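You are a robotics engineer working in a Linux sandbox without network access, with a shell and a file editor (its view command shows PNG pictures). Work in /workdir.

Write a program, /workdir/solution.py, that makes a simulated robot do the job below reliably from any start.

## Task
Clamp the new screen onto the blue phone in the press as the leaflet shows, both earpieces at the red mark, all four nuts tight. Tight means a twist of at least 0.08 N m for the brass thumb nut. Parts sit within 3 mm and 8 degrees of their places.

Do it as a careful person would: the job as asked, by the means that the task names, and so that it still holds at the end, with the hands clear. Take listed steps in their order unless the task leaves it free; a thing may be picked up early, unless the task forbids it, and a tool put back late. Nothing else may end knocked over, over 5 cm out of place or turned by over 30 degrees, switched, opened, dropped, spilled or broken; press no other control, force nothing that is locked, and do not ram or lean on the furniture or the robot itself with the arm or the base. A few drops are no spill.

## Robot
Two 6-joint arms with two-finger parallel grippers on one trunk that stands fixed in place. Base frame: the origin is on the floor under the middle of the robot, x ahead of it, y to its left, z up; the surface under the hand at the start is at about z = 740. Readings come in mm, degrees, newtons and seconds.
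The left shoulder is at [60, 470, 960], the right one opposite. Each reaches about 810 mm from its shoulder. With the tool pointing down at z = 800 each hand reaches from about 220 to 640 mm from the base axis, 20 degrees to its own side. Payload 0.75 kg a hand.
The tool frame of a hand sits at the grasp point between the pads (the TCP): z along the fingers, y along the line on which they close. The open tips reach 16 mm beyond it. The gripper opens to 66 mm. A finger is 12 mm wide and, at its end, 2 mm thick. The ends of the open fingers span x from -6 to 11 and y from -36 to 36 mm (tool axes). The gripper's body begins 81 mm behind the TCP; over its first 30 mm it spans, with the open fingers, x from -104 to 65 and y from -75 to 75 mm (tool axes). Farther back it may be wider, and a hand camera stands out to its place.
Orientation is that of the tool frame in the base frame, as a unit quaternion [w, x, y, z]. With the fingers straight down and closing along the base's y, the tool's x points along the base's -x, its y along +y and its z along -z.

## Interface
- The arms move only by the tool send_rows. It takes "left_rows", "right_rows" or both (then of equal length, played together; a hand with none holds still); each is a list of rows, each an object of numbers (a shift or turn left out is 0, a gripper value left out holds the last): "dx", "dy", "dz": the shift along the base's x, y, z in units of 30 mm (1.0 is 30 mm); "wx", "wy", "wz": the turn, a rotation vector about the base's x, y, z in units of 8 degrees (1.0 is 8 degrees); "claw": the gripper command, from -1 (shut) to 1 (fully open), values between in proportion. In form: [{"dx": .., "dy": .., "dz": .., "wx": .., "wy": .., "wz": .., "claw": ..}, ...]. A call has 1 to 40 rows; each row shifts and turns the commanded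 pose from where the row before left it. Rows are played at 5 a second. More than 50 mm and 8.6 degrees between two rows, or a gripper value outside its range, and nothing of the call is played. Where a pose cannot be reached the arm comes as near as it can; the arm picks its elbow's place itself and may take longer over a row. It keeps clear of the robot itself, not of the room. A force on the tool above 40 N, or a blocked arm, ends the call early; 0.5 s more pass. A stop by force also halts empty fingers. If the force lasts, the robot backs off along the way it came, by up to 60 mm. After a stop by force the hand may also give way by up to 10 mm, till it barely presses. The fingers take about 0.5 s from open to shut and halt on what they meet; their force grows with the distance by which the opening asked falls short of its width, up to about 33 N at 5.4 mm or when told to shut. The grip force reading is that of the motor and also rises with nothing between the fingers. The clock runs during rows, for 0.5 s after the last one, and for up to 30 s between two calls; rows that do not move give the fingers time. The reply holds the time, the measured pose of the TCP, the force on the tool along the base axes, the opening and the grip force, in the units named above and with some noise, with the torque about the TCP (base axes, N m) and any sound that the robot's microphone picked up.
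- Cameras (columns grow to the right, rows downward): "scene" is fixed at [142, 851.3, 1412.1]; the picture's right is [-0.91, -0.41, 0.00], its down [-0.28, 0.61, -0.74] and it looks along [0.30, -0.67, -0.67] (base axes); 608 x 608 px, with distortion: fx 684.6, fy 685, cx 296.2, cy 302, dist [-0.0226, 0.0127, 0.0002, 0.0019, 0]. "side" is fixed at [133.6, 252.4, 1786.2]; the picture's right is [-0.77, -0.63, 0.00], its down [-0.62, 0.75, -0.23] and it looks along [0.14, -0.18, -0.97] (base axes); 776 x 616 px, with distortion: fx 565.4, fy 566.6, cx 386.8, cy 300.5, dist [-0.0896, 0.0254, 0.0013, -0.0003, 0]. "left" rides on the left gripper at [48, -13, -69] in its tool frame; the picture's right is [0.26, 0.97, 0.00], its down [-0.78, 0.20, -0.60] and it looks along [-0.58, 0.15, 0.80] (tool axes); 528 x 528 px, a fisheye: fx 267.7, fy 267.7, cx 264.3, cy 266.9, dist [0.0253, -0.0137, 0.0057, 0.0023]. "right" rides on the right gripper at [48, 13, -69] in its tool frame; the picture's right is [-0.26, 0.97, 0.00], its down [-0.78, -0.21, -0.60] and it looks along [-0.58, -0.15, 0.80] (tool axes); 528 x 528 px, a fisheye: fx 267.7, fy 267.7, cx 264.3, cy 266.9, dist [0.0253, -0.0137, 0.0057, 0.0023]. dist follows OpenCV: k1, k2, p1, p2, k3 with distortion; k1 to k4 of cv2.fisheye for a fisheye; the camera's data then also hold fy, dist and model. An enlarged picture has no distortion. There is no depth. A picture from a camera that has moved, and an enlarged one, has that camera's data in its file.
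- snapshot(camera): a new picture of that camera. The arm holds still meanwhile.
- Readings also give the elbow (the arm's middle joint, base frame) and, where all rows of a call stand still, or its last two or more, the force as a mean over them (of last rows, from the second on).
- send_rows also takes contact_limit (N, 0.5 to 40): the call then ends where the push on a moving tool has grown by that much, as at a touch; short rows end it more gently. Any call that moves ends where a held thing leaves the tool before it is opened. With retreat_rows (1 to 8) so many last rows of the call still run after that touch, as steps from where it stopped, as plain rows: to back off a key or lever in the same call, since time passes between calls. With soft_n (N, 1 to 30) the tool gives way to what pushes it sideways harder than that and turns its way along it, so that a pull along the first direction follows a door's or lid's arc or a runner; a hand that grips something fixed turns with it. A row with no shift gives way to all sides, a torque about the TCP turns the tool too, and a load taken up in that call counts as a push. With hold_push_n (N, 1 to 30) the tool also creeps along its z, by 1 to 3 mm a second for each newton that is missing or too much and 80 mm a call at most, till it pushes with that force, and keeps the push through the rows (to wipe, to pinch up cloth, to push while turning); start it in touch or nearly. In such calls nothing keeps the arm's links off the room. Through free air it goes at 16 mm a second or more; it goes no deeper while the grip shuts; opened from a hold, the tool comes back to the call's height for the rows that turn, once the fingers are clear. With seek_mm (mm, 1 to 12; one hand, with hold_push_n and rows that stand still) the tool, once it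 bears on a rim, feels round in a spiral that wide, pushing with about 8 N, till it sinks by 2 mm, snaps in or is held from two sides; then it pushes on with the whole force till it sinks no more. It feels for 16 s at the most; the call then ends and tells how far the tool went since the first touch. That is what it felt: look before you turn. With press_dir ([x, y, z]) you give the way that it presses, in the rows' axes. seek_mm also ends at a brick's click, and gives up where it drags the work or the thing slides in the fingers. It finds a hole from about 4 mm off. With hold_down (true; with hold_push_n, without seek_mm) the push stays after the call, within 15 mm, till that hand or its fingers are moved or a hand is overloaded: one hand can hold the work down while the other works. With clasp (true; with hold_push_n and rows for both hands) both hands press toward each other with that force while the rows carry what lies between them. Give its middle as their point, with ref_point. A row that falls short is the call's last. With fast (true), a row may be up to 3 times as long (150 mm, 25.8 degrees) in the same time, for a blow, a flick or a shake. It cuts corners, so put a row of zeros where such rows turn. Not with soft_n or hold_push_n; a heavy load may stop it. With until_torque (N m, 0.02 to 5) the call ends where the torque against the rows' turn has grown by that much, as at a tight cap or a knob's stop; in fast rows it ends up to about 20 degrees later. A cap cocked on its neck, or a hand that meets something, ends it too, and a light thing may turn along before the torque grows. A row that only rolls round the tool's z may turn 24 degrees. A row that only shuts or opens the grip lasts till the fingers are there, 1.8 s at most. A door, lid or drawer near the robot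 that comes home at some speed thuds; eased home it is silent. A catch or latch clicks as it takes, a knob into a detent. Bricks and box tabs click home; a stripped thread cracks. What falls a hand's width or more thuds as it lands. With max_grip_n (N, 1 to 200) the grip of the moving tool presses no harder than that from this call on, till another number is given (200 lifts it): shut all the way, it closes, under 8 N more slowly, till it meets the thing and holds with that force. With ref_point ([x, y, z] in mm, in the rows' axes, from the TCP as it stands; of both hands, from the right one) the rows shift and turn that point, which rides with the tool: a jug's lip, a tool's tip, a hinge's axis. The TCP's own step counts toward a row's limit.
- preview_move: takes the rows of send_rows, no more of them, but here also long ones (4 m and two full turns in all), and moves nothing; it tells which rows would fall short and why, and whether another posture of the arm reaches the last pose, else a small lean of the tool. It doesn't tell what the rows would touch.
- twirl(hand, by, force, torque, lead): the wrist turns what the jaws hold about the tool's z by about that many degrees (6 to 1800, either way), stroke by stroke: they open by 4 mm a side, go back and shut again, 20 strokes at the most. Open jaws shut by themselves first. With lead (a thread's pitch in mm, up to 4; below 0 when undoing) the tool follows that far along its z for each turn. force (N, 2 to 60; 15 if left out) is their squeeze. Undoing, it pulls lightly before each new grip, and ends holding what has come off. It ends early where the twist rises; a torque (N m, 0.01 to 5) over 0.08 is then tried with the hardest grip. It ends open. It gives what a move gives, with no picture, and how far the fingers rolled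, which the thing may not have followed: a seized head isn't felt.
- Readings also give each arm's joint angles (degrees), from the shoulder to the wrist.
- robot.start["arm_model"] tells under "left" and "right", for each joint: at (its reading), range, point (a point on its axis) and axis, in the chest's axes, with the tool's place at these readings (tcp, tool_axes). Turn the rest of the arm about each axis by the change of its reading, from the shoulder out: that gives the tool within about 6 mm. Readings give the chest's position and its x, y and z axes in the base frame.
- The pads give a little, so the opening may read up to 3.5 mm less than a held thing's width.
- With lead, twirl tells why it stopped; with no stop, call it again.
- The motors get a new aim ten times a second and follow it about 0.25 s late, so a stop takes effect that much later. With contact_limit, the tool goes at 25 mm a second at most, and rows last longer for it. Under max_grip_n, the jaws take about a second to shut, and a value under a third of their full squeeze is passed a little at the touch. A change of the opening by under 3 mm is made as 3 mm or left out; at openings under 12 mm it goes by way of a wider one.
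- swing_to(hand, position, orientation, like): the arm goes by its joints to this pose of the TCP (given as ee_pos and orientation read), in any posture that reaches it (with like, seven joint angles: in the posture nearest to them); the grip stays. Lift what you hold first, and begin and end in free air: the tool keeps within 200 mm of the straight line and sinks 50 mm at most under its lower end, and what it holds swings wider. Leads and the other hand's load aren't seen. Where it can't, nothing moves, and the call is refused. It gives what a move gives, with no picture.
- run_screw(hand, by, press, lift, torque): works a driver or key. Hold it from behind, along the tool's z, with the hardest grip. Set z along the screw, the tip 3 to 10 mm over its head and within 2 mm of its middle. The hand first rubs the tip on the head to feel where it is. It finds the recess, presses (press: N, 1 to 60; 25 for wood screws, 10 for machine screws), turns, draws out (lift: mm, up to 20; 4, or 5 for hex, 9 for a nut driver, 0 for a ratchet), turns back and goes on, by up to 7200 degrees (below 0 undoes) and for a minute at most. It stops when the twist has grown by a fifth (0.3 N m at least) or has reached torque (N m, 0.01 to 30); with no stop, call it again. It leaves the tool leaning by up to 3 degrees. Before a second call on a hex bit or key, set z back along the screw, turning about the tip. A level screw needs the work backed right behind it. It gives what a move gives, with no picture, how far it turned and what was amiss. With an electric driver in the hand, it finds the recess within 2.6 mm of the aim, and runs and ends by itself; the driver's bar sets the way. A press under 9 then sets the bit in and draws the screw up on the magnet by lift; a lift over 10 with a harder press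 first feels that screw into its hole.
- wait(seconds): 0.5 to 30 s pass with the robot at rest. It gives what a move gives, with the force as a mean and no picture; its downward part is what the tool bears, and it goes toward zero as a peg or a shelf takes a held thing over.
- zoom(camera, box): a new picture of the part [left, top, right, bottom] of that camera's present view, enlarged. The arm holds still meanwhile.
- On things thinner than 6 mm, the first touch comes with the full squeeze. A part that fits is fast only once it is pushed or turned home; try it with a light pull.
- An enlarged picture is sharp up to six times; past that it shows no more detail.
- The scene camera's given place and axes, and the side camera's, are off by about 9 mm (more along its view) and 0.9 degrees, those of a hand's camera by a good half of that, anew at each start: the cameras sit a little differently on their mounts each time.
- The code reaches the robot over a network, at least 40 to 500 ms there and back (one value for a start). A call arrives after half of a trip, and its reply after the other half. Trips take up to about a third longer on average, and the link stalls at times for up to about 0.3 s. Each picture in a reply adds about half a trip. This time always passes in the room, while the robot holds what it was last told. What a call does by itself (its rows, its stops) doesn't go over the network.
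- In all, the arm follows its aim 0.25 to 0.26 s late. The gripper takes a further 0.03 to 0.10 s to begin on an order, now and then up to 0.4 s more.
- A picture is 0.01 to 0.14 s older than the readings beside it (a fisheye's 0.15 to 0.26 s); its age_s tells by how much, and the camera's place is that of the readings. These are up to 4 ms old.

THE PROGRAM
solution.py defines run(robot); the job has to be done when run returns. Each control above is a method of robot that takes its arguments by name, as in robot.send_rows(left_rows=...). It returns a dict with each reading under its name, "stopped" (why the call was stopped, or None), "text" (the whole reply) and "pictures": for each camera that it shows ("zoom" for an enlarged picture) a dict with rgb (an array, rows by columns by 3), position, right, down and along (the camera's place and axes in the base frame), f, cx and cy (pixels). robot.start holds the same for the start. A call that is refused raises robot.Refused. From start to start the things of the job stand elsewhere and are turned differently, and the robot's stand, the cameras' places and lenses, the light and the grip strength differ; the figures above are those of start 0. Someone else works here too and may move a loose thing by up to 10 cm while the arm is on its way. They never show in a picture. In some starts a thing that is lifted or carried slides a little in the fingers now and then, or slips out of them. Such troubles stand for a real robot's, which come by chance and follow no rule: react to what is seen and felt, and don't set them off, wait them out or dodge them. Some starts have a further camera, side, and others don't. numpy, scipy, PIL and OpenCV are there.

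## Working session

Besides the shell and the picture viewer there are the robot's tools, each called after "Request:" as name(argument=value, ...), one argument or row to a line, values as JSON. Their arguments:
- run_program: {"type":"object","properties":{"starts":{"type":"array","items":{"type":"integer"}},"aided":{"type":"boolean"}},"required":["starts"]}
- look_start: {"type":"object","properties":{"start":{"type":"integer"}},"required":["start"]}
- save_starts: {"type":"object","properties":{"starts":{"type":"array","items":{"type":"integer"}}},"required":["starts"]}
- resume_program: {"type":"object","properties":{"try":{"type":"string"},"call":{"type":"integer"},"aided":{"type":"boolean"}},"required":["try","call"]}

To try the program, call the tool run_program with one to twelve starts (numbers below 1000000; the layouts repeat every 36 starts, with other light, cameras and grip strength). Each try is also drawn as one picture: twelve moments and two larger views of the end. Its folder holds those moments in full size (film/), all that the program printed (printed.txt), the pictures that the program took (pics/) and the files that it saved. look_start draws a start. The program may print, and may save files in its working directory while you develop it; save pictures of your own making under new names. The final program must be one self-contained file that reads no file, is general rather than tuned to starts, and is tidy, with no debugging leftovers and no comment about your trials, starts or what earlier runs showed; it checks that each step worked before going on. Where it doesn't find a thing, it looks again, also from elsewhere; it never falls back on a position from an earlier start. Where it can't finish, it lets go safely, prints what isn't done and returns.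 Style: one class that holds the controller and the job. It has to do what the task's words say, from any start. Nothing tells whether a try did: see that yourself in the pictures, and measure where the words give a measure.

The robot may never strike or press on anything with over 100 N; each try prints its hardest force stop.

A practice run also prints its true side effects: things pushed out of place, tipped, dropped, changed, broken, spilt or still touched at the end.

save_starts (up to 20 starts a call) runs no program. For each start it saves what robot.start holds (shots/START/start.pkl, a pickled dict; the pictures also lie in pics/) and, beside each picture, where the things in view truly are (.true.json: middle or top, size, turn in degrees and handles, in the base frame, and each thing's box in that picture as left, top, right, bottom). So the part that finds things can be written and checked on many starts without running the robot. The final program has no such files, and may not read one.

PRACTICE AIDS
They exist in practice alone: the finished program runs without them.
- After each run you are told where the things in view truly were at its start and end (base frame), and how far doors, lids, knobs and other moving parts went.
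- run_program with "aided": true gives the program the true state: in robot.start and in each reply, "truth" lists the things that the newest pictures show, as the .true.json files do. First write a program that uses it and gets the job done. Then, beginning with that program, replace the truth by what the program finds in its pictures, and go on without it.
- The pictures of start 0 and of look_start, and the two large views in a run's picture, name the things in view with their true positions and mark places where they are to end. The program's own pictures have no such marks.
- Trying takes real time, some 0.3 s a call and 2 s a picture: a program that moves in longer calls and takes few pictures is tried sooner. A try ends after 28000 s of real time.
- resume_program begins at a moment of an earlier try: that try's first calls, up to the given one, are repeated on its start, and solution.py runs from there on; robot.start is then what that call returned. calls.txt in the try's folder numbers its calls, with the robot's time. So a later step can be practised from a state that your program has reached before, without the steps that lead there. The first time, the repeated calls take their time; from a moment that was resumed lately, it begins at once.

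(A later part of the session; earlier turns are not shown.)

```bash
cd /workdir; cat src/a_head.py
```

```text
"""Clamp a new screen onto a phone in a screen press, with two arms and their hand cameras.

Lengths are in mm and angles in degrees; poses are 4 x 4 matrices in the base frame unless
said otherwise. A part's frame lies in the middle of its underside, the press's in the middle
of its top face, with x toward the red mark.
"""
from collections import Counter
from contextlib import suppress
from functools import cache, partial
from itertools import islice, pairwise, product, takewhile

import cv2
import numpy as np
from scipy.optimize import least_squares
from scipy.spatial import ConvexHull
from scipy.spatial.transform import Rotation


class Trouble(Exception):
    """A step has not worked."""


class Record:
    """A bundle of named values."""

    def __init__(self, **values):
        self.__dict__.update(values)


# ---------------------------------------------------------------------- rigid motions

def turn(x=0.0, y=0.0, z=0.0):
    """The pose that turns by this rotation vector."""
    pose = np.eye(4)
    pose[:3, :3] = cv2.Rodrigues(np.radians([x, y, z]))[0]
    return pose


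def shift(x=0.0, y=0.0, z=0.0):
    pose = np.eye(4)
    pose[:3, 3] = x, y, z
    return pose


def inv(pose):
    back = np.eye(4)
    back[:3, :3] = pose[:3, :3].T
    back[:3, 3] = -pose[:3, :3].T @ pose[:3, 3]
    return back


def carry(pose, points):
    return np.asarray(points, float) @ pose[:3, :3].T + pose[:3, 3]


def twist(pose):
    """Shift and rotation vector of a pose."""
    return np.r_[pose[:3, 3], Rotation.from_matrix(pose[:3, :3]).as_rotvec(degrees=True)]


def untwist(vector):
    return shift(*vector[:3]) @ turn(*vector[3:])


def gap(start, end):
    """Shift and turn along the base axes that take one pose to another."""
    return np.r_[end[:3, 3] - start[:3, 3], twist(end @ inv(start))[3:]]


def unit(vector):
    return vector / np.maximum(np.linalg.norm(vector, axis=-1, keepdims=True), 1e-9)


def heading(pose):
    return np.degrees(np.arctan2(pose[1, 0], pose[0, 0]))


def tilt(pose):
    return np.degrees(np.arccos(np.clip(pose[2, 2], -1, 1)))


def level(x, y, z, yaw=0.0):
    return shift(x, y, z) @ turn(z=yaw)


def apart(a, b):
    """Distance between two poses, seen from above."""
    return np.hypot(*(a[:2, 3] - b[:2, 3]))


def wrap(angle, period=360):
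    return (angle + period / 2) % period - period / 2


# ---------------------------------------------------------------------- shapes

# Tints weigh the four channels of a balanced image: red, green, blue and brass.
BRIGHT = np.array([1.0, 1, 1, 0]) / 3
DARK = -BRIGHT
STEEL = BRIGHT.copy()
RED = np.array([1.0, -1, 0, 0])
GREEN = np.array([-0.5, 1, -0.5, 0])
BLUE = np.array([-1.0, 0, 1, 0])
WARM = -BLUE
YELLOW = np.array([0.5, 0.5, -1, 0])
SILVER = 0.6 * BRIGHT + BLUE
BRASS = np.array([0.0, 0, 0, 1])


def rect(hx, hy, radius=0.0, at=(0, 0)):
    if not radius:
        return np.array([(hx, hy), (-hx, hy), (-hx, -hy), (hx, -hy)], float) + at
    arc = np.radians(np.linspace(0, 90, 6))
    return np.vstack([corner + radius * np.c_[np.cos(arc + k * np.pi / 2), np.sin(arc + k * np.pi / 2)]
                      for k, corner in enumerate(rect(hx - radius, hy - radius))]) + at


def box(x0, x1, y0, y1):
    return rect((x1 - x0) / 2, (y1 - y0) / 2, at=((x0 + x1) / 2, (y0 + y1) / 2))


def disc(radius, at=(0, 0), count=20):
    arc = np.arange(count) * 2 * np.pi / count
    return radius * np.c_[np.cos(arc), np.sin(arc)] + at


def layers(*rings):
    return np.vstack([np.c_[ring, np.full(len(ring), z)] for ring, z in rings])


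def prism(ring, bottom, top):
    return layers((ring, bottom), (ring, top))


def solid(points, tint=None, weight=1.0, floor=-1e9, step=2.0, opaque=True, glossy=False):
    """A convex body. It stands out by its tint, or by darkness too if glossy; its outline counts above floor."""
    hull = ConvexHull(points)
    edges = [(*np.delete(face, k), f, g) for f, face in enumerate(hull.simplices)
             for k, g in enumerate(hull.neighbors[f]) if f < g]
    return Record(points=points, middle=points.mean(0), faces=hull.equations, edges=np.array(edges),
                  planes=np.unique(hull.equations.round(6), axis=0),
                  tint=tint, weight=weight, floor=floor, step=step, opaque=opaque, glossy=glossy)


def mark(ring, z, tint, weight=1.0, step=2.0):
    """A patch of colour or the mouth of a hole."""
    return solid(prism(ring, z, z + 0.02), tint, weight, step=step, opaque=False)


def silhouette(body, eye):
    """Points on a body's outline as seen from eye, with the directions along it and out of it."""
    front = body.faces[:, :3] @ eye + body.faces[:, 3] > 0
    edges = body.edges[front[body.edges[:, 2]] != front[body.edges[:, 3]]]
    a, b = body.points[edges[:, 0]], body.points[edges[:, 1]]
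    ends = np.cumsum(np.linalg.norm(b - a, axis=1))
    run = np.arange(body.step / 2, ends[-1] if len(ends) else 0, body.step)
    k = np.searchsorted(ends, run)
    along = unit(b - a)[k]
    points = b[k] - along * (ends[k] - run)[:, None]
    out = unit(np.cross(along, points - eye))
    out *= np.sign(((points - body.middle) * out).sum(1))[:, None]
    keep = points[:, 2] > body.floor
    return points[keep], along[keep], out[keep]


def pierced(body, eye, points, reach=1.0):
    """Which sight lines from eye to the points meet the body."""
    start = body.planes[:, :3] @ eye + body.planes[:, 3]
    rate = (points - eye) @ body.planes[:, :3].T
    share = -start / np.where(np.abs(rate) < 1e-9, 1e-9, rate)
    enter = np.where(rate < 0, share, 0).max(1)
    leave = np.where(rate >= 0, share, reach).min(1)
    return enter < np.minimum(leave, reach)


def outline(shape, pose, others=()):
    """The visible outline of a shape at a pose in the camera's frame, among other shapes."""
    eye = inv(pose)[:3, 3]
    parts = [(k, *silhouette(body, eye)) for k, body in enumerate(shape) if body.tint is not None]
    owner = np.concatenate([np.full(len(part[1]), part[0]) for part in parts])
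    points, along, out = (np.vstack([part[i] for part in parts]) for i in (1, 2, 3))
    hidden = np.zeros(len(points), bool)
    for k, body in enumerate(shape):
        if body.opaque:
            hit = pierced(body, eye, points + 0.05 * out, 0.998)
            alike = np.array([other.tint is body.tint for other in shape])[owner] & (owner != k)
            for side in (0.05, 1.0) if alike.any() else ():
                hit |= alike & pierced(body, eye, points + side * out, 9.0)
            hidden |= hit & (owner != k)
    for other, where in others:
        across = inv(where) @ pose
        for body, side in product(other, (-1.0, 1.5)):
            if body.opaque:
                hidden |= pierced(body, carry(across, eye), carry(across, points + side * out), 0.995)
    owner = owner[~hidden]
    tints = np.array([np.zeros(4) if body.tint is None else body.tint for body in shape])
    return Record(points=points[~hidden], along=along[~hidden], out=out[~hidden], tint=tints[owner],
                  weight=np.array([body.weight for body in shape])[owner],
                  glossy=np.array([body.glossy for body in shape])[owner])


# ---------------------------------------------------------------------- pictures

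SPANS = 9, 6, 4, 3, 2, 1.2, 0.8, 0.6


def project(pic, points):
    """Pixels of points in the camera's frame, for a fisheye picture or an enlarged one."""
    x, y, z = np.moveaxis(points, -1, 0)
    if pic.get('model') == 'fisheye':
        radius = np.hypot(x, y)
        angle = np.arctan2(radius, z)
        gain = angle * np.polyval(np.r_[pic['dist'][::-1], 1], angle * angle) / np.maximum(radius, 1e-9)
    else:
        gain = 1 / np.maximum(z, 1e-3)
    return np.stack([pic['cx'] + pic['f'] * gain * x, pic['cy'] + pic.get('fy', pic['f']) * gain * y], -1) - 0.5


def in_picture(pic, pixels, margin=4):
    rows, columns = pic['rgb'].shape[:2]
    inside = ((pixels > margin) & (pixels < [columns - 1 - margin, rows - 1 - margin])).all(-1)
    if pic.get('model') == 'fisheye':
        inside &= np.hypot(pixels[..., 0] - pic['cx'], pixels[..., 1] - pic['cy']) < 1.1 * pic['f'] - margin
    return inside


def sample(image, pixels):
    pixels = np.clip(pixels, -9, 9999).astype(np.float32)
    return cv2.remap(image, pixels[..., 0], pixels[..., 1], cv2.INTER_LINEAR, borderMode=cv2.BORDER_REPLICATE)


def colour_cast(pic):
    """The tint that a camera gives the grey table."""
    colours = pic['rgb'][20:200, 100:430].reshape(-1, 3).astype(float)
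    bright = colours.mean(1)
    grey = (bright > 0.8 * np.percentile(bright, 60)) & (np.ptp(colours, axis=1) < 0.22 * bright) & (bright < 235)
    cast = np.median(colours[grey], 0) if grey.sum() > 100 else np.ones(3)
    return cast / cast.mean()


def balance(pic, cast):
    """Add the picture's image, in which the table is about 1 in every colour; brass is yellow or glints."""
    image = cv2.GaussianBlur(pic['rgb'].astype(np.float32), (0, 0), 0.7) / np.float32(cast)
    image /= max(np.percentile(image[::4, ::4].mean(2), 75), 60)
    pic['image'] = np.dstack([image, np.maximum(image @ np.float32(YELLOW[:3]), image.mean(2) - 0.85)])
    return pic


def find_edges(pic, rim, pose, span):
    """For each point of an outline, the nearest edge of the right tint within span."""
    def pixels(points):
        return project(pic, carry(pose, points))

    centre = pixels(rim.points)
    slope = np.stack([pixels(rim.points + 0.01 * axis) - centre for axis in np.eye(3)], -1) / 0.01
    tangent = unit(np.einsum('nij,nj->ni', slope, rim.along))
    normal = tangent[:, ::-1] * [1, -1]
    lever = np.einsum('ni,nij->nj', normal, slope)
    scale = (lever * rim.out).sum(1)
    normal, lever, scale = normal * np.sign(scale)[:, None], lever * np.sign(scale)[:, None], np.abs(scale)
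    reach = np.clip(span * scale, 2.0, 45.0)[:, None]
    run = np.arange(-np.ceil(reach.max()) - 2, np.ceil(reach.max()) + 2.1, 0.5)
    line = centre[:, None] + normal[:, None] * run[:, None]
    profile = sum(sample(pic['image'], line + side * tangent[:, None]) for side in (-1, 0, 1)) / 3
    change = np.pad(profile[:, :-4] - profile[:, 4:], ((0, 0), (2, 2), (0, 0)))
    fall = np.maximum(np.einsum('nsc,nc->ns', change, rim.tint), 0.7 * rim.glossy[:, None] * (change @ DARK))
    peak = (fall >= np.roll(fall, 1, 1)) & (fall > np.roll(fall, -1, 1)) & in_picture(pic, line)
    merit = fall * peak * (1 - 0.7 * (run / reach) ** 2) * (np.abs(run) <= reach)
    n, k = np.arange(len(merit)), np.clip(merit.argmax(1), 3, len(run) - 4)
    before, top, after = fall[n, k - 1], fall[n, k], fall[n, k + 1]
    miss = run[k] + 0.25 * np.clip((before - after) / np.minimum(before - 2 * top + after, -1e-6), -1, 1)
    seen = in_picture(pic, centre)
    strength = np.clip((merit[n, k] - 0.02) / 0.08, 0, 1) * seen
    return miss, np.c_[lever, np.radians(np.cross(rim.points, lever))], scale, strength, seen


def fit(pics, shape, guess, spread, others=(), spans=SPANS[3:]):
    """Fit a shape's outline to pictures from one place; poses are in the camera's frame.

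    spread is how far the guess may be off, along and about the shape's axes.
    """
    prior = np.diag(1 / np.square(spread, dtype=float))
    pose = guess
    for span in spans:
        rim = outline(shape, pose, others)
        if len(rim.points) < 8:
            return Record(pose=guess, info=prior, hits=0.0, share=0.0)
        miss, rows, scale, strength, seen = map(
            np.concatenate, zip(*(find_edges(pic, rim, pose, span) for pic in pics)))
        base = strength * np.tile(rim.weight, len(pics)) / (0.25 + (0.25 * scale) ** 2)
        away, step = twist(inv(guess) @ pose), np.zeros(6)
        for width in (1.0, 0.7, 0.5, 0.35, 0.35):
            weight = base / (1 + ((miss - rows @ step) / np.maximum(width * span * scale, 0.5)) ** 2) ** 2
            info = (rows.T * weight) @ rows + prior
            step = np.linalg.solve(info, (rows.T * weight) @ miss - prior @ away)
        pose = pose @ untwist(step)
    hits = (strength * (np.abs(miss - rows @ step) < np.maximum(0.9, 0.5 * scale))).sum()
    return Record(pose=pose, info=info, hits=hits / len(pics), share=hits / max(seen.sum(), 1))


def top_view(pic, camera, points):
    """The picture's colours at a grid of points in the base frame; blank where it does not show them."""
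    pixels = project(pic, carry(inv(camera), points))
    return sample(pic['image'], pixels) * in_picture(pic, pixels)[..., None]


def coloured(image, colour):
    """Where an image lies within a colour's ranges of hue, saturation and value."""
    hsv = cv2.cvtColor(image[..., :3].copy(), cv2.COLOR_RGB2HSV)
    hsv[..., 0] = (hsv[..., 0] + 60) % 360 - 60
    return cv2.inRange(hsv, *np.array(colour, float).T) > 0


def search(pic, camera, kind, rest, step):
    """Poses at the height rest where outline and colours of a kind of thing show, the best first."""
    run = np.arange(-290, 290, step)
    grid = np.stack(np.broadcast_arrays(camera[0, 3] + run[:, None], camera[1, 3] + run, rest + kind.height), -1)
    image, rim = top_view(pic, camera, grid), outline(kind.shape, shift(z=5000) @ DOWN)
    keep = np.flatnonzero(np.abs(rim.points[:, 2] - kind.height) < 1.5)
    keep = keep[::max(1, len(keep) // 50)]
    radius = np.linalg.norm(rim.points[keep, :2], axis=1).max()
    margin = int(radius / step) + 2

    @cache
    def edges(tint, way):
        grey = image @ np.float32(tint)
        slope = np.dstack([cv2.Sobel(grey, -1, 0, 1), cv2.Sobel(grey, -1, 1, 0)]) / 4
        fall = -slope @ np.float32([np.cos(way * np.pi / 8), np.sin(way * np.pi / 8)])
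        strength = np.clip((fall - 0.02) / 0.1, 0, 1) * (fall > 0.88 * np.linalg.norm(slope, axis=2))
        return np.pad(cv2.dilate(strength, np.ones((3, 3))), margin)

    def mean_at(maps, points, yaw):
        cells = np.rint(points[:, :2] @ turn(z=-yaw)[:2, :2] / step).astype(int) + margin
        return sum(part[i:i + len(run), j:j + len(run)] for part, (i, j) in zip(maps, cells)) / len(cells)

    patches = [(np.pad(np.float32(coloured(image, colour)), margin), points) for colour, points in kind.patches]
    yaws = np.arange(0, max(kind.symmetry, 1), np.degrees(1.5 * step / radius))
    best, best_yaw = np.zeros((2, len(run), len(run)), np.float32)
    for yaw in yaws:
        ways = np.rint((np.degrees(np.arctan2(rim.out[keep, 1], rim.out[keep, 0])) + yaw) / 22.5) % 16
        score = mean_at(map(edges, map(tuple, rim.tint[keep]), ways), rim.points[keep], yaw)
        for patch, points in patches:
            score *= np.minimum(1, 1.4 * mean_at([patch] * len(points), points, yaw))
        best_yaw[score > best], best = yaw, np.maximum(best, score)
    best, found = cv2.GaussianBlur(best, (0, 0), 0.8), []
    while best.max() > 0.4 and len(found) < kind.count + 2:
        i, j = np.unravel_index(best.argmax(), best.shape)
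        found.append((best[i, j], level(*grid[i, j, :2], rest, best_yaw[i, j])))
        cv2.circle(best, (int(j), int(i)), int(20 / step), 0, -1)
    return found


# ---------------------------------------------------------------------- the robot

SIDE = {'left': -1, 'right': 1}
SHOULDER = {'left': np.array([60, 470, 960.0]), 'right': np.array([60, -470, 960.0])}
MOUNT = {'left': shift(47.8, -12.7, -69.05) @ turn(-31.12, -23.97, 72.44),
         'right': shift(47.8, 12.7, -69.05) @ turn(-25.67, -33.37, 100.83)}
BEAM_FRONT, BEAM_TOP = 174.0, 852.0
UPPER_ARM, FOREARM, HAND = np.array([59.55, 0, 300]), 300.0, 199.8
LOWEST = np.array([-120, -60, 27, -120, 12, -171.0])
HIGHEST = np.array([120, 70, 170, 120, 122, 171.0])
FRICTION = np.array([0.24, 0.2, 0.15, 0.2, 0.2, 0.25])
GIVE = np.array([0.69, 0.3, 0.28, 1.2, 1.2, 0]) * 180 / np.pi / 1000
JOINT_SETS = sorted(map(np.array, list(product((False, True), repeat=6))[1:]), key=lambda free: free @ [5, 4, 6, 1, 1, 1])
POSTURE = np.array([1, 1, 0.5, 1.5, 1, 0.5])
DOWN = turn(y=180)
SIGHT = unit(np.array([-0.1, 0, 1]))
TIP = 16.0
TIPS = shift(3.25, 0, TIP)
WIDEST = 66.0
STROKE, BIG_STEP, SMALL_STEP = 160.0, 15, 4


def chain(side, joints):
    """The tool's pose at these joint angles, and its rates of shift and turn for each joint."""
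    sign, shoulder = SIDE[side], SHOULDER[side]
    waist = turn(z=sign * joints[0])[:3, :3]
    upper = waist @ turn(y=joints[1])[:3, :3]
    fore = upper @ turn(y=joints[2])[:3, :3]
    rolled = fore @ turn(z=sign * joints[3])[:3, :3]
    pose = np.eye(4)
    pose[:3, :3] = rolled @ (turn(y=joints[4]) @ turn(z=sign * joints[5]))[:3, :3]
    elbow = shoulder + upper @ UPPER_ARM
    wrist = elbow + FOREARM * fore[:, 2]
    pose[:3, 3] = wrist + HAND * pose[:3, 2]
    axes = np.array([sign * waist[:, 2], waist[:, 1], waist[:, 1], sign * fore[:, 2], rolled[:, 1],
                     sign * pose[:3, 2]])
    levers = pose[:3, 3] - [shoulder, shoulder, elbow, wrist, wrist, wrist]
    return pose, np.vstack([np.radians(np.cross(axes, levers)).T, axes.T])


def joints_for(side, pose):
    """Joint angles for a pose of the tool; an elbow angle of 0 says that it is out of reach."""
    wrist = pose[:3, 3] - HAND * pose[:3, 2] - SHOULDER[side]
    upper, span = np.linalg.norm(UPPER_ARM), np.linalg.norm(wrist)
    if span > upper + FOREARM - 0.01:
        return np.zeros(6)
    crank = np.arctan2(UPPER_ARM[0], UPPER_ARM[2])
    waist, shoulder, elbow = np.degrees([
        np.arctan2(wrist[1], wrist[0]),
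        np.arccos(wrist[2] / span) - np.arccos((upper ** 2 + span ** 2 - FOREARM ** 2) / (2 * upper * span)) - crank,
        np.pi - np.arccos((upper ** 2 + FOREARM ** 2 - span ** 2) / (2 * upper * FOREARM)) + crank])
    rest = inv(turn(z=waist) @ turn(y=shoulder + elbow)) @ pose
    swivel, pitch, roll = np.degrees([np.arctan2(rest[1, 2], rest[0, 2]), np.arccos(np.clip(rest[2, 2], -1, 1)),
                                      np.arctan2(rest[2, 1], -rest[2, 0])])
    return np.array([SIDE[side] * waist, shoulder, elbow, SIDE[side] * swivel, pitch, SIDE[side] * roll])


def pointing(direction, yaw=0.0):
    """The tool's orientation when it leans from straight down, turned by yaw, to this direction."""
    axis = np.cross([0, 0, -1], unit(direction))
    return turn(*unit(axis) * np.degrees(np.arccos(-unit(direction)[2]))) @ turn(z=yaw) @ DOWN


def grip_at(x, y, z, yaw=0.0, lean=0.0, bank=0.0):
    """The tool's pose that has the point between its fingertips at x, y, z."""
    return level(x, y, z, yaw) @ turn(x=bank) @ turn(y=lean) @ DOWN @ inv(TIPS)


def finger(opening, sign):
    """A finger's cross sections in the tool's frame."""
    return [(box(x0, x1, inner + opening / 2, outer + opening / 2) * [1, sign], z)
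            for x0, x1, inner, outer, z in ((-2, 8.5, 0, 2, TIP), (-29, 31, 4, 28, -48), (-31, 31, 5, 29, -64))]


@cache
def hand_points(opening):
    """Points all over the lower side of the fingers, the gripper's body and the camera."""
    points = []
    for sign in (-1, 1):
        for (a, za), (b, zb) in pairwise(finger(opening, sign)):
            for share in np.linspace(0, 1, int((za - zb) / 3) + 2):
                ring, part = a + share * (b - a), np.linspace(0, 1, 10, endpoint=False)[:, None, None]
                ring = (ring + part * (np.roll(ring, 1, 0) - ring)).reshape(-1, 2)
                points.append(layers((ring, za + share * (zb - za))))
    for x0, x1, width, z in ((-37, 37, 76, -73), (37, 68, 25, -66), (-104, -37, 28, -90)):
        points.append(layers((np.array(list(product(np.linspace(x0, x1, 12), np.linspace(-width, width, 21)))), z)))
    return np.vstack(points)


# ---------------------------------------------------------------------- the job's things

TABLE = 740.0
PRESS_TOP = TABLE + 13.7
RAIL_TOP = TABLE + 12.5
CORNERS = [(1, -1), (1, 1), (-1, -1), (-1, 1)]
PEG, PEG_TOP = np.array([70, 37.5]), 13.5
POST, POST_TOP = np.array([30, 44.0]), 51.6
THREAD_START, THREAD_END, PITCH = 48.0, 42.0, 1.0
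TEETH, TIGHT = 36, 0.08
FLAT = rect(61.5, 29, 8.3)
GYRATION = 80.0


def flat(thickness, tint, *marks):
    return [solid(prism(FLAT, 0, thickness), tint, floor=thickness - 0.5), *marks]


def kind(name, count, height, width, symmetry, shape, patches, rest=TABLE):
    """A sort of thing: the jaws span its width, its symmetry is the turn that leaves it the same,
    and its patches are colours, each with points on its top that have it."""
    return Record(**locals())


BLACK = (-60, 300), (0, 0.5), (0.05, 0.62)
GREY = (-60, 300), (0, 0.22), (0.6, 9)
LIGHT = (-60, 300), (0, 1), (0.45, 9)
SCARLET = (-20, 13), (0.4, 1), (0.4, 9)
ORANGE = (12, 40), (0.5, 1), (0.4, 9)
GOLD = (36, 70), (0.25, 1), (0.4, 9)
GRASS = (100, 170), (0.25, 1), (0.4, 9)
NAVY = (195, 240), (0.12, 1), (0.3, 9)
BARE = (-60, 300), (0, 0.07), (0.55, 1.35)
BORDER, MIDDLE = rect(59.5, 27, 6.3)[::2], disc(1, count=8) * [36, 18]

PRESS = kind('press', 1, 0, 6, 360, [
    solid(layers((rect(87, 67, 4), 0), (rect(88, 68, 5), -1), (rect(88, 68, 5), -12)), DARK, floor=-2, step=3),
    mark(rect(6, 12, 2, (78, 0)), 0.2, RED),
    *(solid(layers((rect(3, 3, at=PEG * c), PEG_TOP), (rect(4, 4, at=PEG * c), PEG_TOP - 1)), STEEL, 0.5, step=1)
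      for c in CORNERS),
    *(solid(layers((disc(2, POST * c), POST_TOP), (disc(3, POST * c), POST_TOP - 1), (disc(3, POST * c), 0)),
            STEEL, 0.5, floor=32, step=1) for c in CORNERS)],
    [(BLACK, np.vstack([rect(78, 58), rect(10, 58)])), (SCARLET, rect(1, 5, at=(78, 0)))], PRESS_TOP)
STOP = kind('corner stop', 4, 24, 30, 360, [
    *(solid(prism(ring, 0, 24), WARM, floor=5, step=1)
      for ring in (rect(7.9, 7.9), box(0, 21.9, -0.9, 7.9), box(-0.9, 7.9, 0, 21.9))),
    mark(rect(4.35, 4.35), 24, BLUE, 0.5, step=1)],
    [(ORANGE, np.array([(12, 3.5), (18, 3.5), (3.5, 12), (3.5, 18)]))])
BAR = kind('clamp bar', 2, 10, 20, 180, [
    solid(prism(rect(56, 10, 3), 0, 10), RED, floor=3),
    *(mark(disc(3.75, (end, 0)), 10, -RED, step=1) for end in (-44, 44))],
    [(SCARLET, np.vstack([rect(32, 5), rect(10, 5)]))])
NUT = kind('thumb nut', 4, 14, 23.5, 0, [
    solid(prism(disc(11.7, count=36), 0, 14), BRASS, floor=4, step=1),
    mark(disc(3.1), 14, DARK, step=0.7)],
    [(LIGHT, disc(8, count=8))])
GREEN_PAD = kind('green pad', 1, 3, 58, 180, flat(3, GREEN), [(GRASS, MIDDLE)], RAIL_TOP)
PHONE = kind('phone', 1, 8, 58, 360, flat(8, BLUE, mark(box(8, 18, -21, 21), 7.6, RED, 0.2)),
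             [(NAVY, BORDER), (GREY, rect(15, 15, at=(-20, 0)))], RAIL_TOP)
BEZEL = kind('bezel', 1, 2, 58, 180, flat(2, BRIGHT, mark(rect(52, 24, 2), 2, DARK, 0.3)), [(GREY, BORDER)], RAIL_TOP)
SCREEN = kind('screen', 1, 3, 58, 360, flat(3, BRIGHT, mark(box(-50.7, 43, -26, 26), 3, DARK, 0.5),
                                            mark(rect(1.7, 9, 1.5, (54, 0)), 3, DARK, 0.5, step=1)),
              [(BLACK, MIDDLE), (GREY, rect(56, 18))], RAIL_TOP)
YELLOW_PAD = kind('yellow pad', 1, 6, 58, 180, flat(6, YELLOW), [(GOLD, MIDDLE)], RAIL_TOP)
PLATE = kind('pressure plate', 1, 10, 58, 180,
             [solid(layers((rect(60.8, 28.3, 7.6), 10), (FLAT, 9.3), (FLAT, 0)), SILVER, floor=9, glossy=True)],
             [(GREY, MIDDLE)], RAIL_TOP)
FLATS = [GREEN_PAD, PHONE, BEZEL, SCREEN, YELLOW_PAD, PLATE]
PARTS = [STOP, BAR, NUT, GREEN_PAD, YELLOW_PAD, PHONE, SCREEN, BEZEL, PLATE]
TRAY = kind('tray', 6, 0, 0, 180, [solid(prism(rect(80, 42), -12.5, -8)),
                                   *(solid(prism(rect(8, 42, at=(x, 0)), -8, 0)) for x in (-52, 52))], [], RAIL_TOP)
CELL = 5.0
GRID = np.stack(np.broadcast_arrays(np.arange(0, 800, CELL)[:, None], np.arange(-600, 600, CELL), TABLE), -1)


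def footprint(kind, pose, margin=0.0):
    """The cells of the table's grid that a thing covers, with a margin round it."""
    points = carry(pose, np.vstack([body.points for body in kind.shape]))[:, None, :2] + disc(margin, count=8)
    cells = (points.reshape(-1, 2) - GRID[0, 0, :2])[:, ::-1] / CELL
    return cv2.fillConvexPoly(np.zeros(GRID.shape[:2], np.uint8), cv2.convexHull(np.int32(16 * cells)), 1, shift=4) > 0


def covered(things, margin=0.0):
    return np.any([footprint(thing.kind, thing.pose, margin) for thing in things], axis=0)


def places(kind):
    """Where things of a kind are let go, in the press's frame; each place is a list of equally good poses."""
    if kind is STOP:
        return [[level(*PEG * corner, 0, yaw)] for corner, yaw in zip(CORNERS, (90, 180, 0, -90))]
    below = list(takewhile(lambda other: other is not kind, [*FLATS, BAR]))
    height = THREAD_START if kind is NUT else max(3, sum(other.height for other in below) - (len(below) > 1))
    spots = POST * CORNERS if kind is NUT else [(POST[0], 0), (-POST[0], 0)] if kind is BAR else [(0, 0)]
    return [[level(*spot, height, yaw) for yaw in range(90 * (kind is BAR), 360, kind.symmetry or 60)] for spot in spots]


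def grips(kind):
    """The ways to hold a kind of thing: the tool's pose in its frame, its lean, the tips' height and a cost.

    The press is held by a post, a nut on the tool's axis, and a flat part
    best where the fingers pass between the posts.
    """
    found = []
    for lean in range(-42, 43, 7):
        if kind is PRESS:
            ways = [(*post, 3, yaw) for post, yaw in product(POST * CORNERS, range(0, 360, 45))]
        elif kind is STOP:
            ways = [(3.5, 7, 7, 0), (3.5, 7, 7, 180), (7, 3.5, 7, 90), (7, 3.5, 7, 270)]
        elif kind is NUT:
            ways = [(*spot, 3, 30 * k) for k, spot in enumerate(disc(-TIPS[0, 3], count=12))]
        elif kind is BAR:
            ways = product([0], [0], [2], (0, 180))
        else:
            x, y, z = carry(places(kind)[0][0] @ grip_at(0, 0, 1, 0, lean), hand_points(WIDEST)).T
            low, deep = x[(z < POST_TOP) & (np.abs(np.abs(y) - POST[1]) < 4)], max(kind.height - 9.5, -6.5)
            ways = [(x * np.cos(np.radians(yaw)), 0, z, yaw) for x, z, yaw in
                    product((-28, -14, 0, 14, 28, -(low.min() + low.max()) / 2), {deep, max(deep, 0)}, (0, 180))]
        for (x, y, z, yaw), bank in product(ways, (0, -10, 10) if kind is BAR else [0]):
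            lift = 5 * abs(np.sin(np.radians(lean))) + 0.2 * abs(bank)
            found.append(Record(pose=grip_at(x, y, z + lift, yaw, lean, bank), laid=grip_at(x, y, z + lift, yaw, lean),
                                lean=np.hypot(lean, bank), tips=z, point=np.array([x, y, 0]), style=(z, yaw, lean, bank),
                                cost=abs(lean) + 3 * abs(bank) + 0.4 * abs(x) + 3 * max(0, z - kind.height + 8.5)))
    return found


def upright(kind):
    return {(n, k): grip.cost for n in (0, 1) for k, grip in enumerate(kind.grips) if not grip.lean}


def tow(pose, hitch, pull):
    """The poses that the press slides through when it is pulled at a point."""
    path, count = [pose], int(np.linalg.norm(pull) / 8) + 1
    for _ in range(count):
        arm, step = path[-1][:3, :3] @ hitch, np.r_[pull, 0] / count
        swing = np.degrees((arm[0] * step[1] - arm[1] * step[0]) / (arm @ arm + GYRATION ** 2))
        path.append(level(*path[-1][:3, 3] + arm + step, heading(path[-1]) + swing) @ shift(*-hitch))
    return path


for part in PRESS, *PARTS:
    part.grips = grips(part)
```

```bash
cd /workdir; cat src/b_control.py src/c_look.py src/d_find.py
```

```text
class ScreenJob:
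    """Controls the two arms and does the job."""

    def __init__(self, robot):
        self.robot = robot
        self.now = robot.start
        self.hands = [Record(side=side, aim=None, slack=np.zeros(6), friction=FRICTION.copy(), offsets=np.zeros(6),
                             mount=MOUNT[side], lens=None, cast=None, held=None, hold=None, origin=None)
                      for side in SIDE]
        self.things = []
        self.trays = []
        self.bare = np.zeros(GRID.shape[:2], bool)
        self.press = Record(kind=PRESS, pose=level(0, 0, PRESS_TOP))
        self.stands = []
        self.sightings = []
        self.failures = Counter()

    # ------------------------------------------------------------------ moving

    def joints(self, hand):
        """The true joint angles, from the readings of the joints and of the tool."""
        coarse = np.array(self.now[hand.side + '_joint angles'])[[0, 1, 3, 4, 5, 6]]
        read = shift(*self.now[hand.side + '_ee_pos'])
        read[:3, :3] = Rotation.from_quat(np.roll(self.now[hand.side + '_orientation'], -1)).as_matrix()
        pose, rates = chain(hand.side, coarse)
        finer = np.linalg.lstsq(np.vstack([rates, 1.2 * np.eye(6)]), np.r_[gap(pose, read), np.zeros(6)], rcond=None)
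        return coarse + finer[0] + hand.offsets

    def tool(self, hand):
        return chain(hand.side, self.joints(hand))[0]

    def opening(self, hand):
        return self.now[hand.side + '_width']

    def reaches(self, hand, pose, spare=0.0):
        """Whether a pose lies within the joints' ranges and keeps the hand off the robot's cross beam."""
        joints = joints_for(hand.side, pose) - hand.offsets
        if (joints < LOWEST + spare).any() or (joints > HIGHEST - spare / 4).any():
            return False
        if pose[0, 3] > BEAM_FRONT + 160:
            return True
        x, _, z = carry(chain(hand.side, joints)[0], hand_points(WIDEST)).T
        return not ((x < BEAM_FRONT + spare) & (z < BEAM_TOP + spare)).any()

    @staticmethod
    def aim_for(hand, joints, ways=0.0, urge=0.0):
        """The aim that carries the arm at these joint angles, and moves each joint its way against friction."""
        upper, fore = np.sin(np.radians([joints[1] + 11, joints[1] + joints[2]]))
        sag = np.array([0, -0.62 * (upper + fore), -0.55 * fore, 0, 0, 0])
        return joints - hand.offsets + sag + hand.slack + (hand.friction + 0.55 * np.abs(sag) + urge) * ways

    def sync(self, hand):
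        """Tell the arm its aim outright, in free air: rows only shift it, and it drifts under load."""
        aim = self.aim_for(hand, self.joints(hand)) if hand.aim is None else hand.aim
        pose = chain(hand.side, aim)[0]
        try:
            self.now = self.robot.swing_to(
                hand=hand.side, position=pose[:3, 3].tolist(), like=np.insert(aim, 2, 0).tolist(),
                orientation=np.roll(Rotation.from_matrix(pose[:3, :3]).as_quat(), 1).tolist())
        except self.robot.Refused:
            pass
        hand.aim = aim

    def play(self, hand, rows, **options):
        for first in range(0, len(rows), 40):
            self.now = self.robot.send_rows(**{hand.side + '_rows': rows[first:first + 40]}, **options)
            if self.now['stopped']:
                hand.aim = self.joints(hand) - hand.offsets
                raise Trouble(f"the {hand.side} arm was stopped: {self.now['stopped']}")

    def rows_to(self, hand, aim, speed):
        """Rows that take the wrist straight to a new aim."""
        start, end = chain(hand.side, hand.aim)[0], chain(hand.side, aim)[0]
        swing = np.degrees(np.arccos(min(1, start[:3, 2] @ end[:3, 2])))
        count = 1 + int(max(np.linalg.norm(end[:3, 3] - start[:3, 3]) / speed, swing / 8))
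        while True:
            poses = [start]
            for share in np.arange(1, count) / count:
                axis = unit(start[:3, 2] + share * (end[:3, 2] - start[:3, 2]))
                wrist = (1 - share) * carry(start, [0, 0, -HAND]) + share * carry(end, [0, 0, -HAND])
                joints = joints_for(hand.side, shift(*wrist + HAND * axis) @ pointing(axis))
                joints[5] = hand.aim[5] + share * (aim[5] - hand.aim[5])
                poses.append(chain(hand.side, joints)[0])
            steps = np.array([gap(a, b) for a, b in zip(poses, poses[1:] + [end])])
            excess = max(np.linalg.norm(steps[:, :3], axis=1).max() / 48, np.linalg.norm(steps[:, 3:], axis=1).max() / 8.4)
            if excess <= 1:
                break
            count = max(count + 1, int(count * excess))
            if count > 200:
                raise Trouble(f'the {hand.side} arm finds no smooth way')
        hand.aim = aim
        return [dict(zip(('dx', 'dy', 'dz', 'wx', 'wy', 'wz'), (step / [30, 30, 30, 8, 8, 8]).tolist()))
                for step in steps]

    def drive(self, hand, waypoints, speed, free=True, still=0, urge=0.0):
        """Move through joint angles. A joint that is not free keeps its aim, so that friction holds it."""
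        rows, last = [], self.joints(hand)
        for joints in waypoints:
            for stage in (joints,) if rows else (last, joints):
                aim = self.aim_for(hand, stage, np.clip((joints - last) / 0.03, -1, 1), urge)
                rows += self.rows_to(hand, np.where(free, aim, hand.aim), speed)
            last = joints
        self.play(hand, rows + [{}] * still)

    def go(self, hand, *poses, speed=25, still=0, touching=False):
        """Move through poses; from a move in free air, learn how far each joint falls short."""
        if not all(self.reaches(hand, pose, -4) for pose in poses):
            raise Trouble(f'the {hand.side} arm does not reach')
        waypoints = [self.joints(hand)] + [joints_for(hand.side, pose) for pose in poses]
        self.drive(hand, waypoints[1:], speed, still=still)
        if not touching:
            step = waypoints[-1] - waypoints[-2]
            short = (np.abs(step) > 0.8) * np.clip(waypoints[-1] - self.joints(hand), -0.7, 0.7)
            hand.slack += 0.2 * short
            hand.friction += 0.1 * short * np.sign(step)

    def rates(self, hand, point):
        """How fast each joint shifts and turns the frame point on the tool."""
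        pose, rates = chain(hand.side, self.joints(hand))
        rates[:3] += np.radians(np.cross(rates[3:].T, pose[:3, :3] @ point[:3, 3])).T
        return rates

    def settle(self, hand, goal, point, across=1.0, up=1.5, yaw=0.8, lean=1.2, tries=12):
        """Bring the frame point on the tool within these limits of goal, by as few joints as will do."""
        limits, urge = np.array([across, across, up, lean, lean, yaw]), np.zeros(6)
        for _ in range(tries):
            joints, rates = self.joints(hand), self.rates(hand, point) / limits[:, None]
            miss = gap(self.tool(hand) @ point, goal) / limits
            if np.abs(miss).max() < 1:
                return
            for free in JOINT_SETS:
                step = np.zeros(6)
                step[free] = np.linalg.lstsq(rates[:, free], miss, rcond=None)[0]
                if np.abs(miss - rates @ step).max() < 0.7:
                    break
            self.drive(hand, [joints + step], 10, free, urge=urge)
            stuck = (self.joints(hand) - joints) * np.sign(step) < 0.4 * np.abs(step)
            urge = np.where(free, (urge + 0.1) * stuck, urge)

    def ease(self, hand, point, *steps, speed=3):
        """Shift the aim of the frame point on the tool step by step, with shoulder and wrist alone.

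        The arm is soft, so that what a step cannot go becomes a light push.
        """
        rates, rows = self.rates(hand, point), []
        for step in steps:
            change = np.zeros(6)
            change[[1, 3, 4, 5]] = np.linalg.solve(rates[np.ix_([0, 1, 2, 5], [1, 3, 4, 5])], np.r_[step, 0])
            rows += self.rows_to(hand, hand.aim + change, speed)
        self.play(hand, rows)

    def lower(self, hand, point, depth):
        """Go straight down from rest, with shoulder and wrist alone."""
        step = np.zeros(6)
        step[[1, 3, 4]] = np.linalg.solve(self.rates(hand, point)[:3, [1, 3, 4]], [0, 0, -depth])
        self.drive(hand, [self.joints(hand) + step], 3, np.abs(step) > 0.15)

    def roll(self, hand, angle, still=0, **options):
        """Turn the tool about its own axis, clockwise as seen from above; return the twist against it."""
        count, axis = int(abs(angle) / 23) + 1, chain(hand.side, hand.aim)[0][:3, 2]
        hand.aim = hand.aim + [0, 0, 0, 0, 0, SIDE[hand.side] * angle]
        row = dict(zip(('wx', 'wy', 'wz'), (axis * angle / count / 8).tolist()))
        self.play(hand, [row] * count + [{}] * still, **options)
        return -np.sign(angle) * axis @ self.now[hand.side + '_moment']

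    def relax(self, hand):
        """Stop pushing."""
        self.drive(hand, [self.joints(hand)], 25)

    def travel(self, hand, pose, still=0):
        """Go up, across above everything on the table, and down to a pose."""
        def raised(low):
            return shift(z=max(0, height - low[2, 3])) @ low

        self.sync(hand)
        here = self.tool(hand)
        height = PRESS_TOP + POST_TOP + TIP + 22
        if hand.held:
            height += 15 + 60 * np.sin(np.radians(max(tilt(here @ DOWN), tilt(pose @ DOWN))))
        route = [self.within_reach(hand, raised(here)), self.within_reach(hand, raised(pose)), pose]
        self.go(hand, *route, speed=25 if hand.held else 40, still=still)

    def within_reach(self, hand, pose):
        """The pose, leaned away from the shoulder about the TCP as far as the arm needs."""
        out = unit((pose[:3, 3] - SHOULDER[hand.side]) * [1, 1, 0])
        for lean in range(0, 61, 2):
            leaned = pose.copy()
            leaned[:3, :3] = turn(*lean * np.cross(out, [0, 0, 1]))[:3, :3] @ pose[:3, :3]
            if self.reaches(hand, leaned):
                return leaned
        return pose

    def park(self, hand):
        home = shift(280, -400 * SIDE[hand.side], 960) @ DOWN
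        if apart(self.tool(hand), home) > 30:
            self.travel(hand, home)

    def call_on(self, hand):
        """Get the other hand out of the way."""
        self.park(self.hands[hand is self.hands[0]])

    def set_jaws(self, hand, opening):
        self.play(hand, [{'claw': min(1.0, 2 * opening / WIDEST - 1)}] * 2)

    def shut_jaws(self, hand, force):
        self.play(hand, [{'claw': -1.0}] * 3, max_grip_n=force)

    # ------------------------------------------------------------------ looking

    def camera(self, hand):
        return self.tool(hand) @ hand.mount

    def look(self, hand):
        pic = self.robot.snapshot(camera=hand.side)['pictures'][hand.side]
        if hand.cast is None:
            hand.lens, hand.cast = pic, colour_cast(pic)
        return balance(pic, hand.cast)

    def close_up(self, hand, points, margin=10):
        """An enlarged picture of the region round these points."""
        pixels = project(hand.lens, carry(inv(self.camera(hand)), points))
        size = hand.lens['rgb'].shape[0]
        low, high = np.clip(pixels.min(0), 0, size), np.clip(pixels.max(0), 0, size)
        half = np.clip((high - low).max() / 2 + margin, 45, 190)
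        middle = np.clip((low + high) / 2, half, size - half)
        frame = [int(v) for v in (*(middle - half), *(middle + half))]
        return balance(self.robot.zoom(camera=hand.side, box=frame)['pictures']['zoom'], hand.cast)

    def measure(self, hand, pics, shape, guess, spread, others=(), **options):
        """Fit a shape near a pose in the base frame; place is where it is found."""
        camera = self.camera(hand)
        others = [([solid(layers(*finger(self.opening(hand), sign))) for sign in (-1, 1)], inv(hand.mount)),
                  *((other.kind.shape, inv(camera) @ other.pose) for other in others)]
        seen = fit(pics, shape, inv(camera) @ guess, spread, others, **options)
        seen.place = camera @ seen.pose
        return seen

    def viewpoints(self, hand, point, distances, leans):
        """Poses of the tool, clear of all on the table, from which its camera has a free sight of a point."""
        for distance, lean, yaw in product(distances, leans, range(-180, 180, 30)):
            for toward in np.radians(np.arange(0, 360, 45) if lean else [0]):
                direction = np.cos(toward), np.sin(toward), -1 / np.tan(np.radians(max(lean, 1e-6)))
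                pose = shift(*point) @ pointing(np.array(direction), yaw) @ shift(*-MOUNT[hand.side][:3, 3] - distance * SIGHT)
                if pose[2, 3] > PRESS_TOP + 90 and 200 < pose[0, 3] < point[0] + 30 and self.reaches(hand, pose, 8):
                    yield pose

    def view(self, hand, spot, distance=270, yaw=0):
        """Point the hand's camera at a spot on the table, as steeply as the arm can; tell whether it can."""
        for lean in (0, 14, 28, 40):
            views = list(self.viewpoints(hand, (*spot, TABLE), [distance], [lean]))
            if views:
                self.travel(hand, min(views, key=lambda pose: np.linalg.norm(gap(pose, turn(z=yaw) @ DOWN)[3:])), still=2)
                return True
        return False

    # ------------------------------------------------------------------ calibrating

    def load(self, pose):
        """The things in the press, if that stands at this pose."""
        return [Record(kind=thing.kind, pose=pose @ thing.slot) for thing in self.things if thing.slot is not None]

    def sight_press(self, hand, error):
        """Measure the press, which may be off by error, and keep the sighting for the calibration."""
        pic = self.look(hand)
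        guesses = self.stands[-1:] + [guess for _, guess in search(pic, self.camera(hand), PRESS, PRESS_TOP, 3.5)]
        spans = [span for span in SPANS if span <= error]
        fits = [self.measure(hand, [pic], PRESS.shape, guess, np.array([3, 3, 3, 1, 1, 1]) * error / 3,
                             self.load(guess), spans=spans) for guess in guesses]
        best = max(fits, key=lambda seen: seen.hits, default=None)
        if best is None or best.share < 0.55 or best.hits < 60:
            return False
        if not self.stands or self.things:
            self.note_press(best.place)
        blur = np.linalg.inv(best.info) + np.diag(np.square([0.2, 0.2, 0.25, 0.15, 0.15, 0.08]))
        self.sightings.append(Record(hand=hand, joints=self.joints(hand) - hand.offsets, pose=best.pose,
                                     weight=np.linalg.cholesky(np.linalg.inv(blur)).T, stand=len(self.stands) - 1))
        self.calibrate()
        return True

    def note_press(self, place):
        """Give the press a new stand if it is seen well away from its last one."""
        place = level(*place[:2, 3], PRESS_TOP, heading(place))
        if not self.stands or np.abs(gap(place, self.stands[-1]) / [4, 4, 1, 1, 1, 2.5]).max() > 1:
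            self.stands.append(place)
            self.calibrate()

    def calibrate(self):
        """Fit the joints' offsets, the cameras' mounts and each stand of the press to all sightings."""
        def misses(values):
            arms, stands = values[:24].reshape(2, 12), values[24:].reshape(-1, 3)
            rows = [(arms / [1.5, 1, 1, 3, 3, 3, 4, 4, 10, 0.5, 0.5, 0.5]).ravel() / 1.5, (values[24:] - start[24:]) / 50]
            for seen in self.sightings:
                side, arm, (x, y, yaw) = seen.hand.side, arms[self.hands.index(seen.hand)], stands[seen.stand]
                camera = chain(side, seen.joints + arm[:6])[0] @ MOUNT[side] @ untwist(arm[6:])
                rows.append(seen.weight @ twist(inv(camera @ seen.pose) @ level(x, y, PRESS_TOP, yaw)))
            return np.concatenate(rows)

        start = np.concatenate([np.r_[hand.offsets, twist(inv(MOUNT[hand.side]) @ hand.mount)] for hand in self.hands]
                               + [(*stand[:2, 3], heading(stand)) for stand in self.stands])
        values = least_squares(misses, start, loss='soft_l1', f_scale=2, max_nfev=12, ftol=1e-4).x
        for hand, arm in zip(self.hands, values[:24].reshape(2, 12)):
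            hand.offsets, hand.mount = arm[:6], MOUNT[hand.side] @ untwist(arm[6:])
        self.stands = [level(x, y, PRESS_TOP, yaw) for x, y, yaw in values[24:].reshape(-1, 3)]
        self.press.pose = self.stands[-1]
        for thing in self.things:
            if thing.slot is not None:
                thing.pose = self.press.pose @ thing.slot

    def find_press(self, hand):
        spots = [stand[:2, 3] for stand in self.stands[-1:]] + [(460, 60), (460, -60), (380, 160), (380, -160), (560, 0)]
        if not any(self.view(hand, spot) and self.sight_press(hand, 15) for spot in spots):
            raise Trouble(f'the {hand.side} camera does not find the press')

    def study_press(self, hand, count):
        """Find the press, and sight it from postures that are as unlike each other as can be."""
        self.find_press(hand)
        views = list(self.viewpoints(hand, self.press.pose[:3, 3], (200, 260), (0, 14, 28)))
        postures = np.array([joints_for(hand.side, pose) for pose in views]) * POSTURE
        tried = [self.joints(hand) * POSTURE]
        for _ in range(3 * count):
            k = np.linalg.norm(postures[:, None] - tried, axis=2).min(1).argmax()
            tried.append(postures[k])
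            if self.reaches(hand, views[k]):
                self.travel(hand, views[k], still=2)
                count -= self.sight_press(hand, 12 if len(tried) < 5 else 6)
            if not count:
                return
        raise Trouble(f'the {hand.side} camera does not see the press well enough')

    # ------------------------------------------------------------------ finding

    def missing(self):
        return [kind for kind in PARTS if sum(thing.kind is kind for thing in self.things) < kind.count]

    def scan(self, spot, yaw):
        """Look at a spot; note where the table is bare, and return what may be the missing parts."""
        hand = self.hands[int(spot[1] < 0)]
        self.call_on(hand)
        if not self.view(hand, spot, yaw=yaw):
            return []
        pic, camera, found = self.look(hand), self.camera(hand), []
        near = np.linalg.norm(GRID - camera[:3, 3], axis=2) < 400
        self.bare |= near & coloured(top_view(pic, camera, GRID), BARE)
        occupied = covered([self.press, *self.trays, *self.things])
        for kind in self.missing():
            for rest in (TABLE, RAIL_TOP, RAIL_TOP + 25) if self.trays else (kind.rest,):
                for score, guess in search(pic, camera, kind, rest, 2 if kind in FLATS else 1.5):
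                    piled = bool(self.trays) and (footprint(kind, guess) & occupied).any()
                    if piled or rest == (TABLE if self.trays else kind.rest):
                        spread = [3, 3, 10, 8, 8, 4] if piled else [3, 3, 1.5, 0.5, 0.5, 4]
                        seen = self.measure(hand, [pic], kind.shape, guess, spread, spans=SPANS[3 - 2 * piled:])
                        pose = seen.place if piled else level(*seen.place[:2, 3], rest, heading(seen.place))
                        found.append(Record(kind=kind, pose=pose, merit=score * seen.share, slot=None, eye=camera[:3, 3]))
        return found

    def is_new(self, thing):
        """Whether a find is none of the known things; only a part that has fallen lies on others."""
        if not self.trays:
            return (footprint(thing.kind, thing.pose) & covered([self.press, *self.things])).sum() <= 5
        sight = unit(thing.pose[:3, 3] - thing.eye)
        return thing.pose[2, 3] > TABLE - 4 and all(
            np.linalg.norm(np.cross(other.pose[:3, 3] - thing.eye, sight)) > 14
            for other in self.things if other.slot is None or other.kind not in FLATS)

    def find_parts(self, last_seen=None):
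        """Look for the missing parts, first where one was last seen, then all round the press."""
        x, y, _ = self.stands[0][:3, 3]
        around = [(max(270, x + dx), y + dy) for dx, dy in
                  ((-150, 110), (-150, 310), (50, 310), (50, 110), (50, -110), (50, -310), (-150, -310), (-150, -110))]
        rounds = [] if last_seen is None else [([last_seen[:2, 3]], yaw) for yaw in (0, 80, -80)]
        found = []
        for spots, yaw in rounds + [(sorted(around, key=lambda spot: spot[1] < 0), yaw) for yaw in (0, 60, -60)]:
            found += [thing for spot in spots for thing in self.scan(spot, yaw)]
            for thing in sorted(found, key=lambda thing: (PARTS.index(thing.kind), -thing.merit)):
                if thing.merit > 0.55 and thing.kind in self.missing()[:1] and self.is_new(thing):
                    self.things.append(thing)
            if not self.missing():
                self.trays = self.trays or [Record(kind=TRAY, pose=thing.pose) for thing in self.things
                                            if thing.kind in FLATS]
                self.bare |= covered([self.press, *self.trays, *self.things], 15)
                return
        raise Trouble(f'a {self.missing()[0].name} is not to be found')
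```

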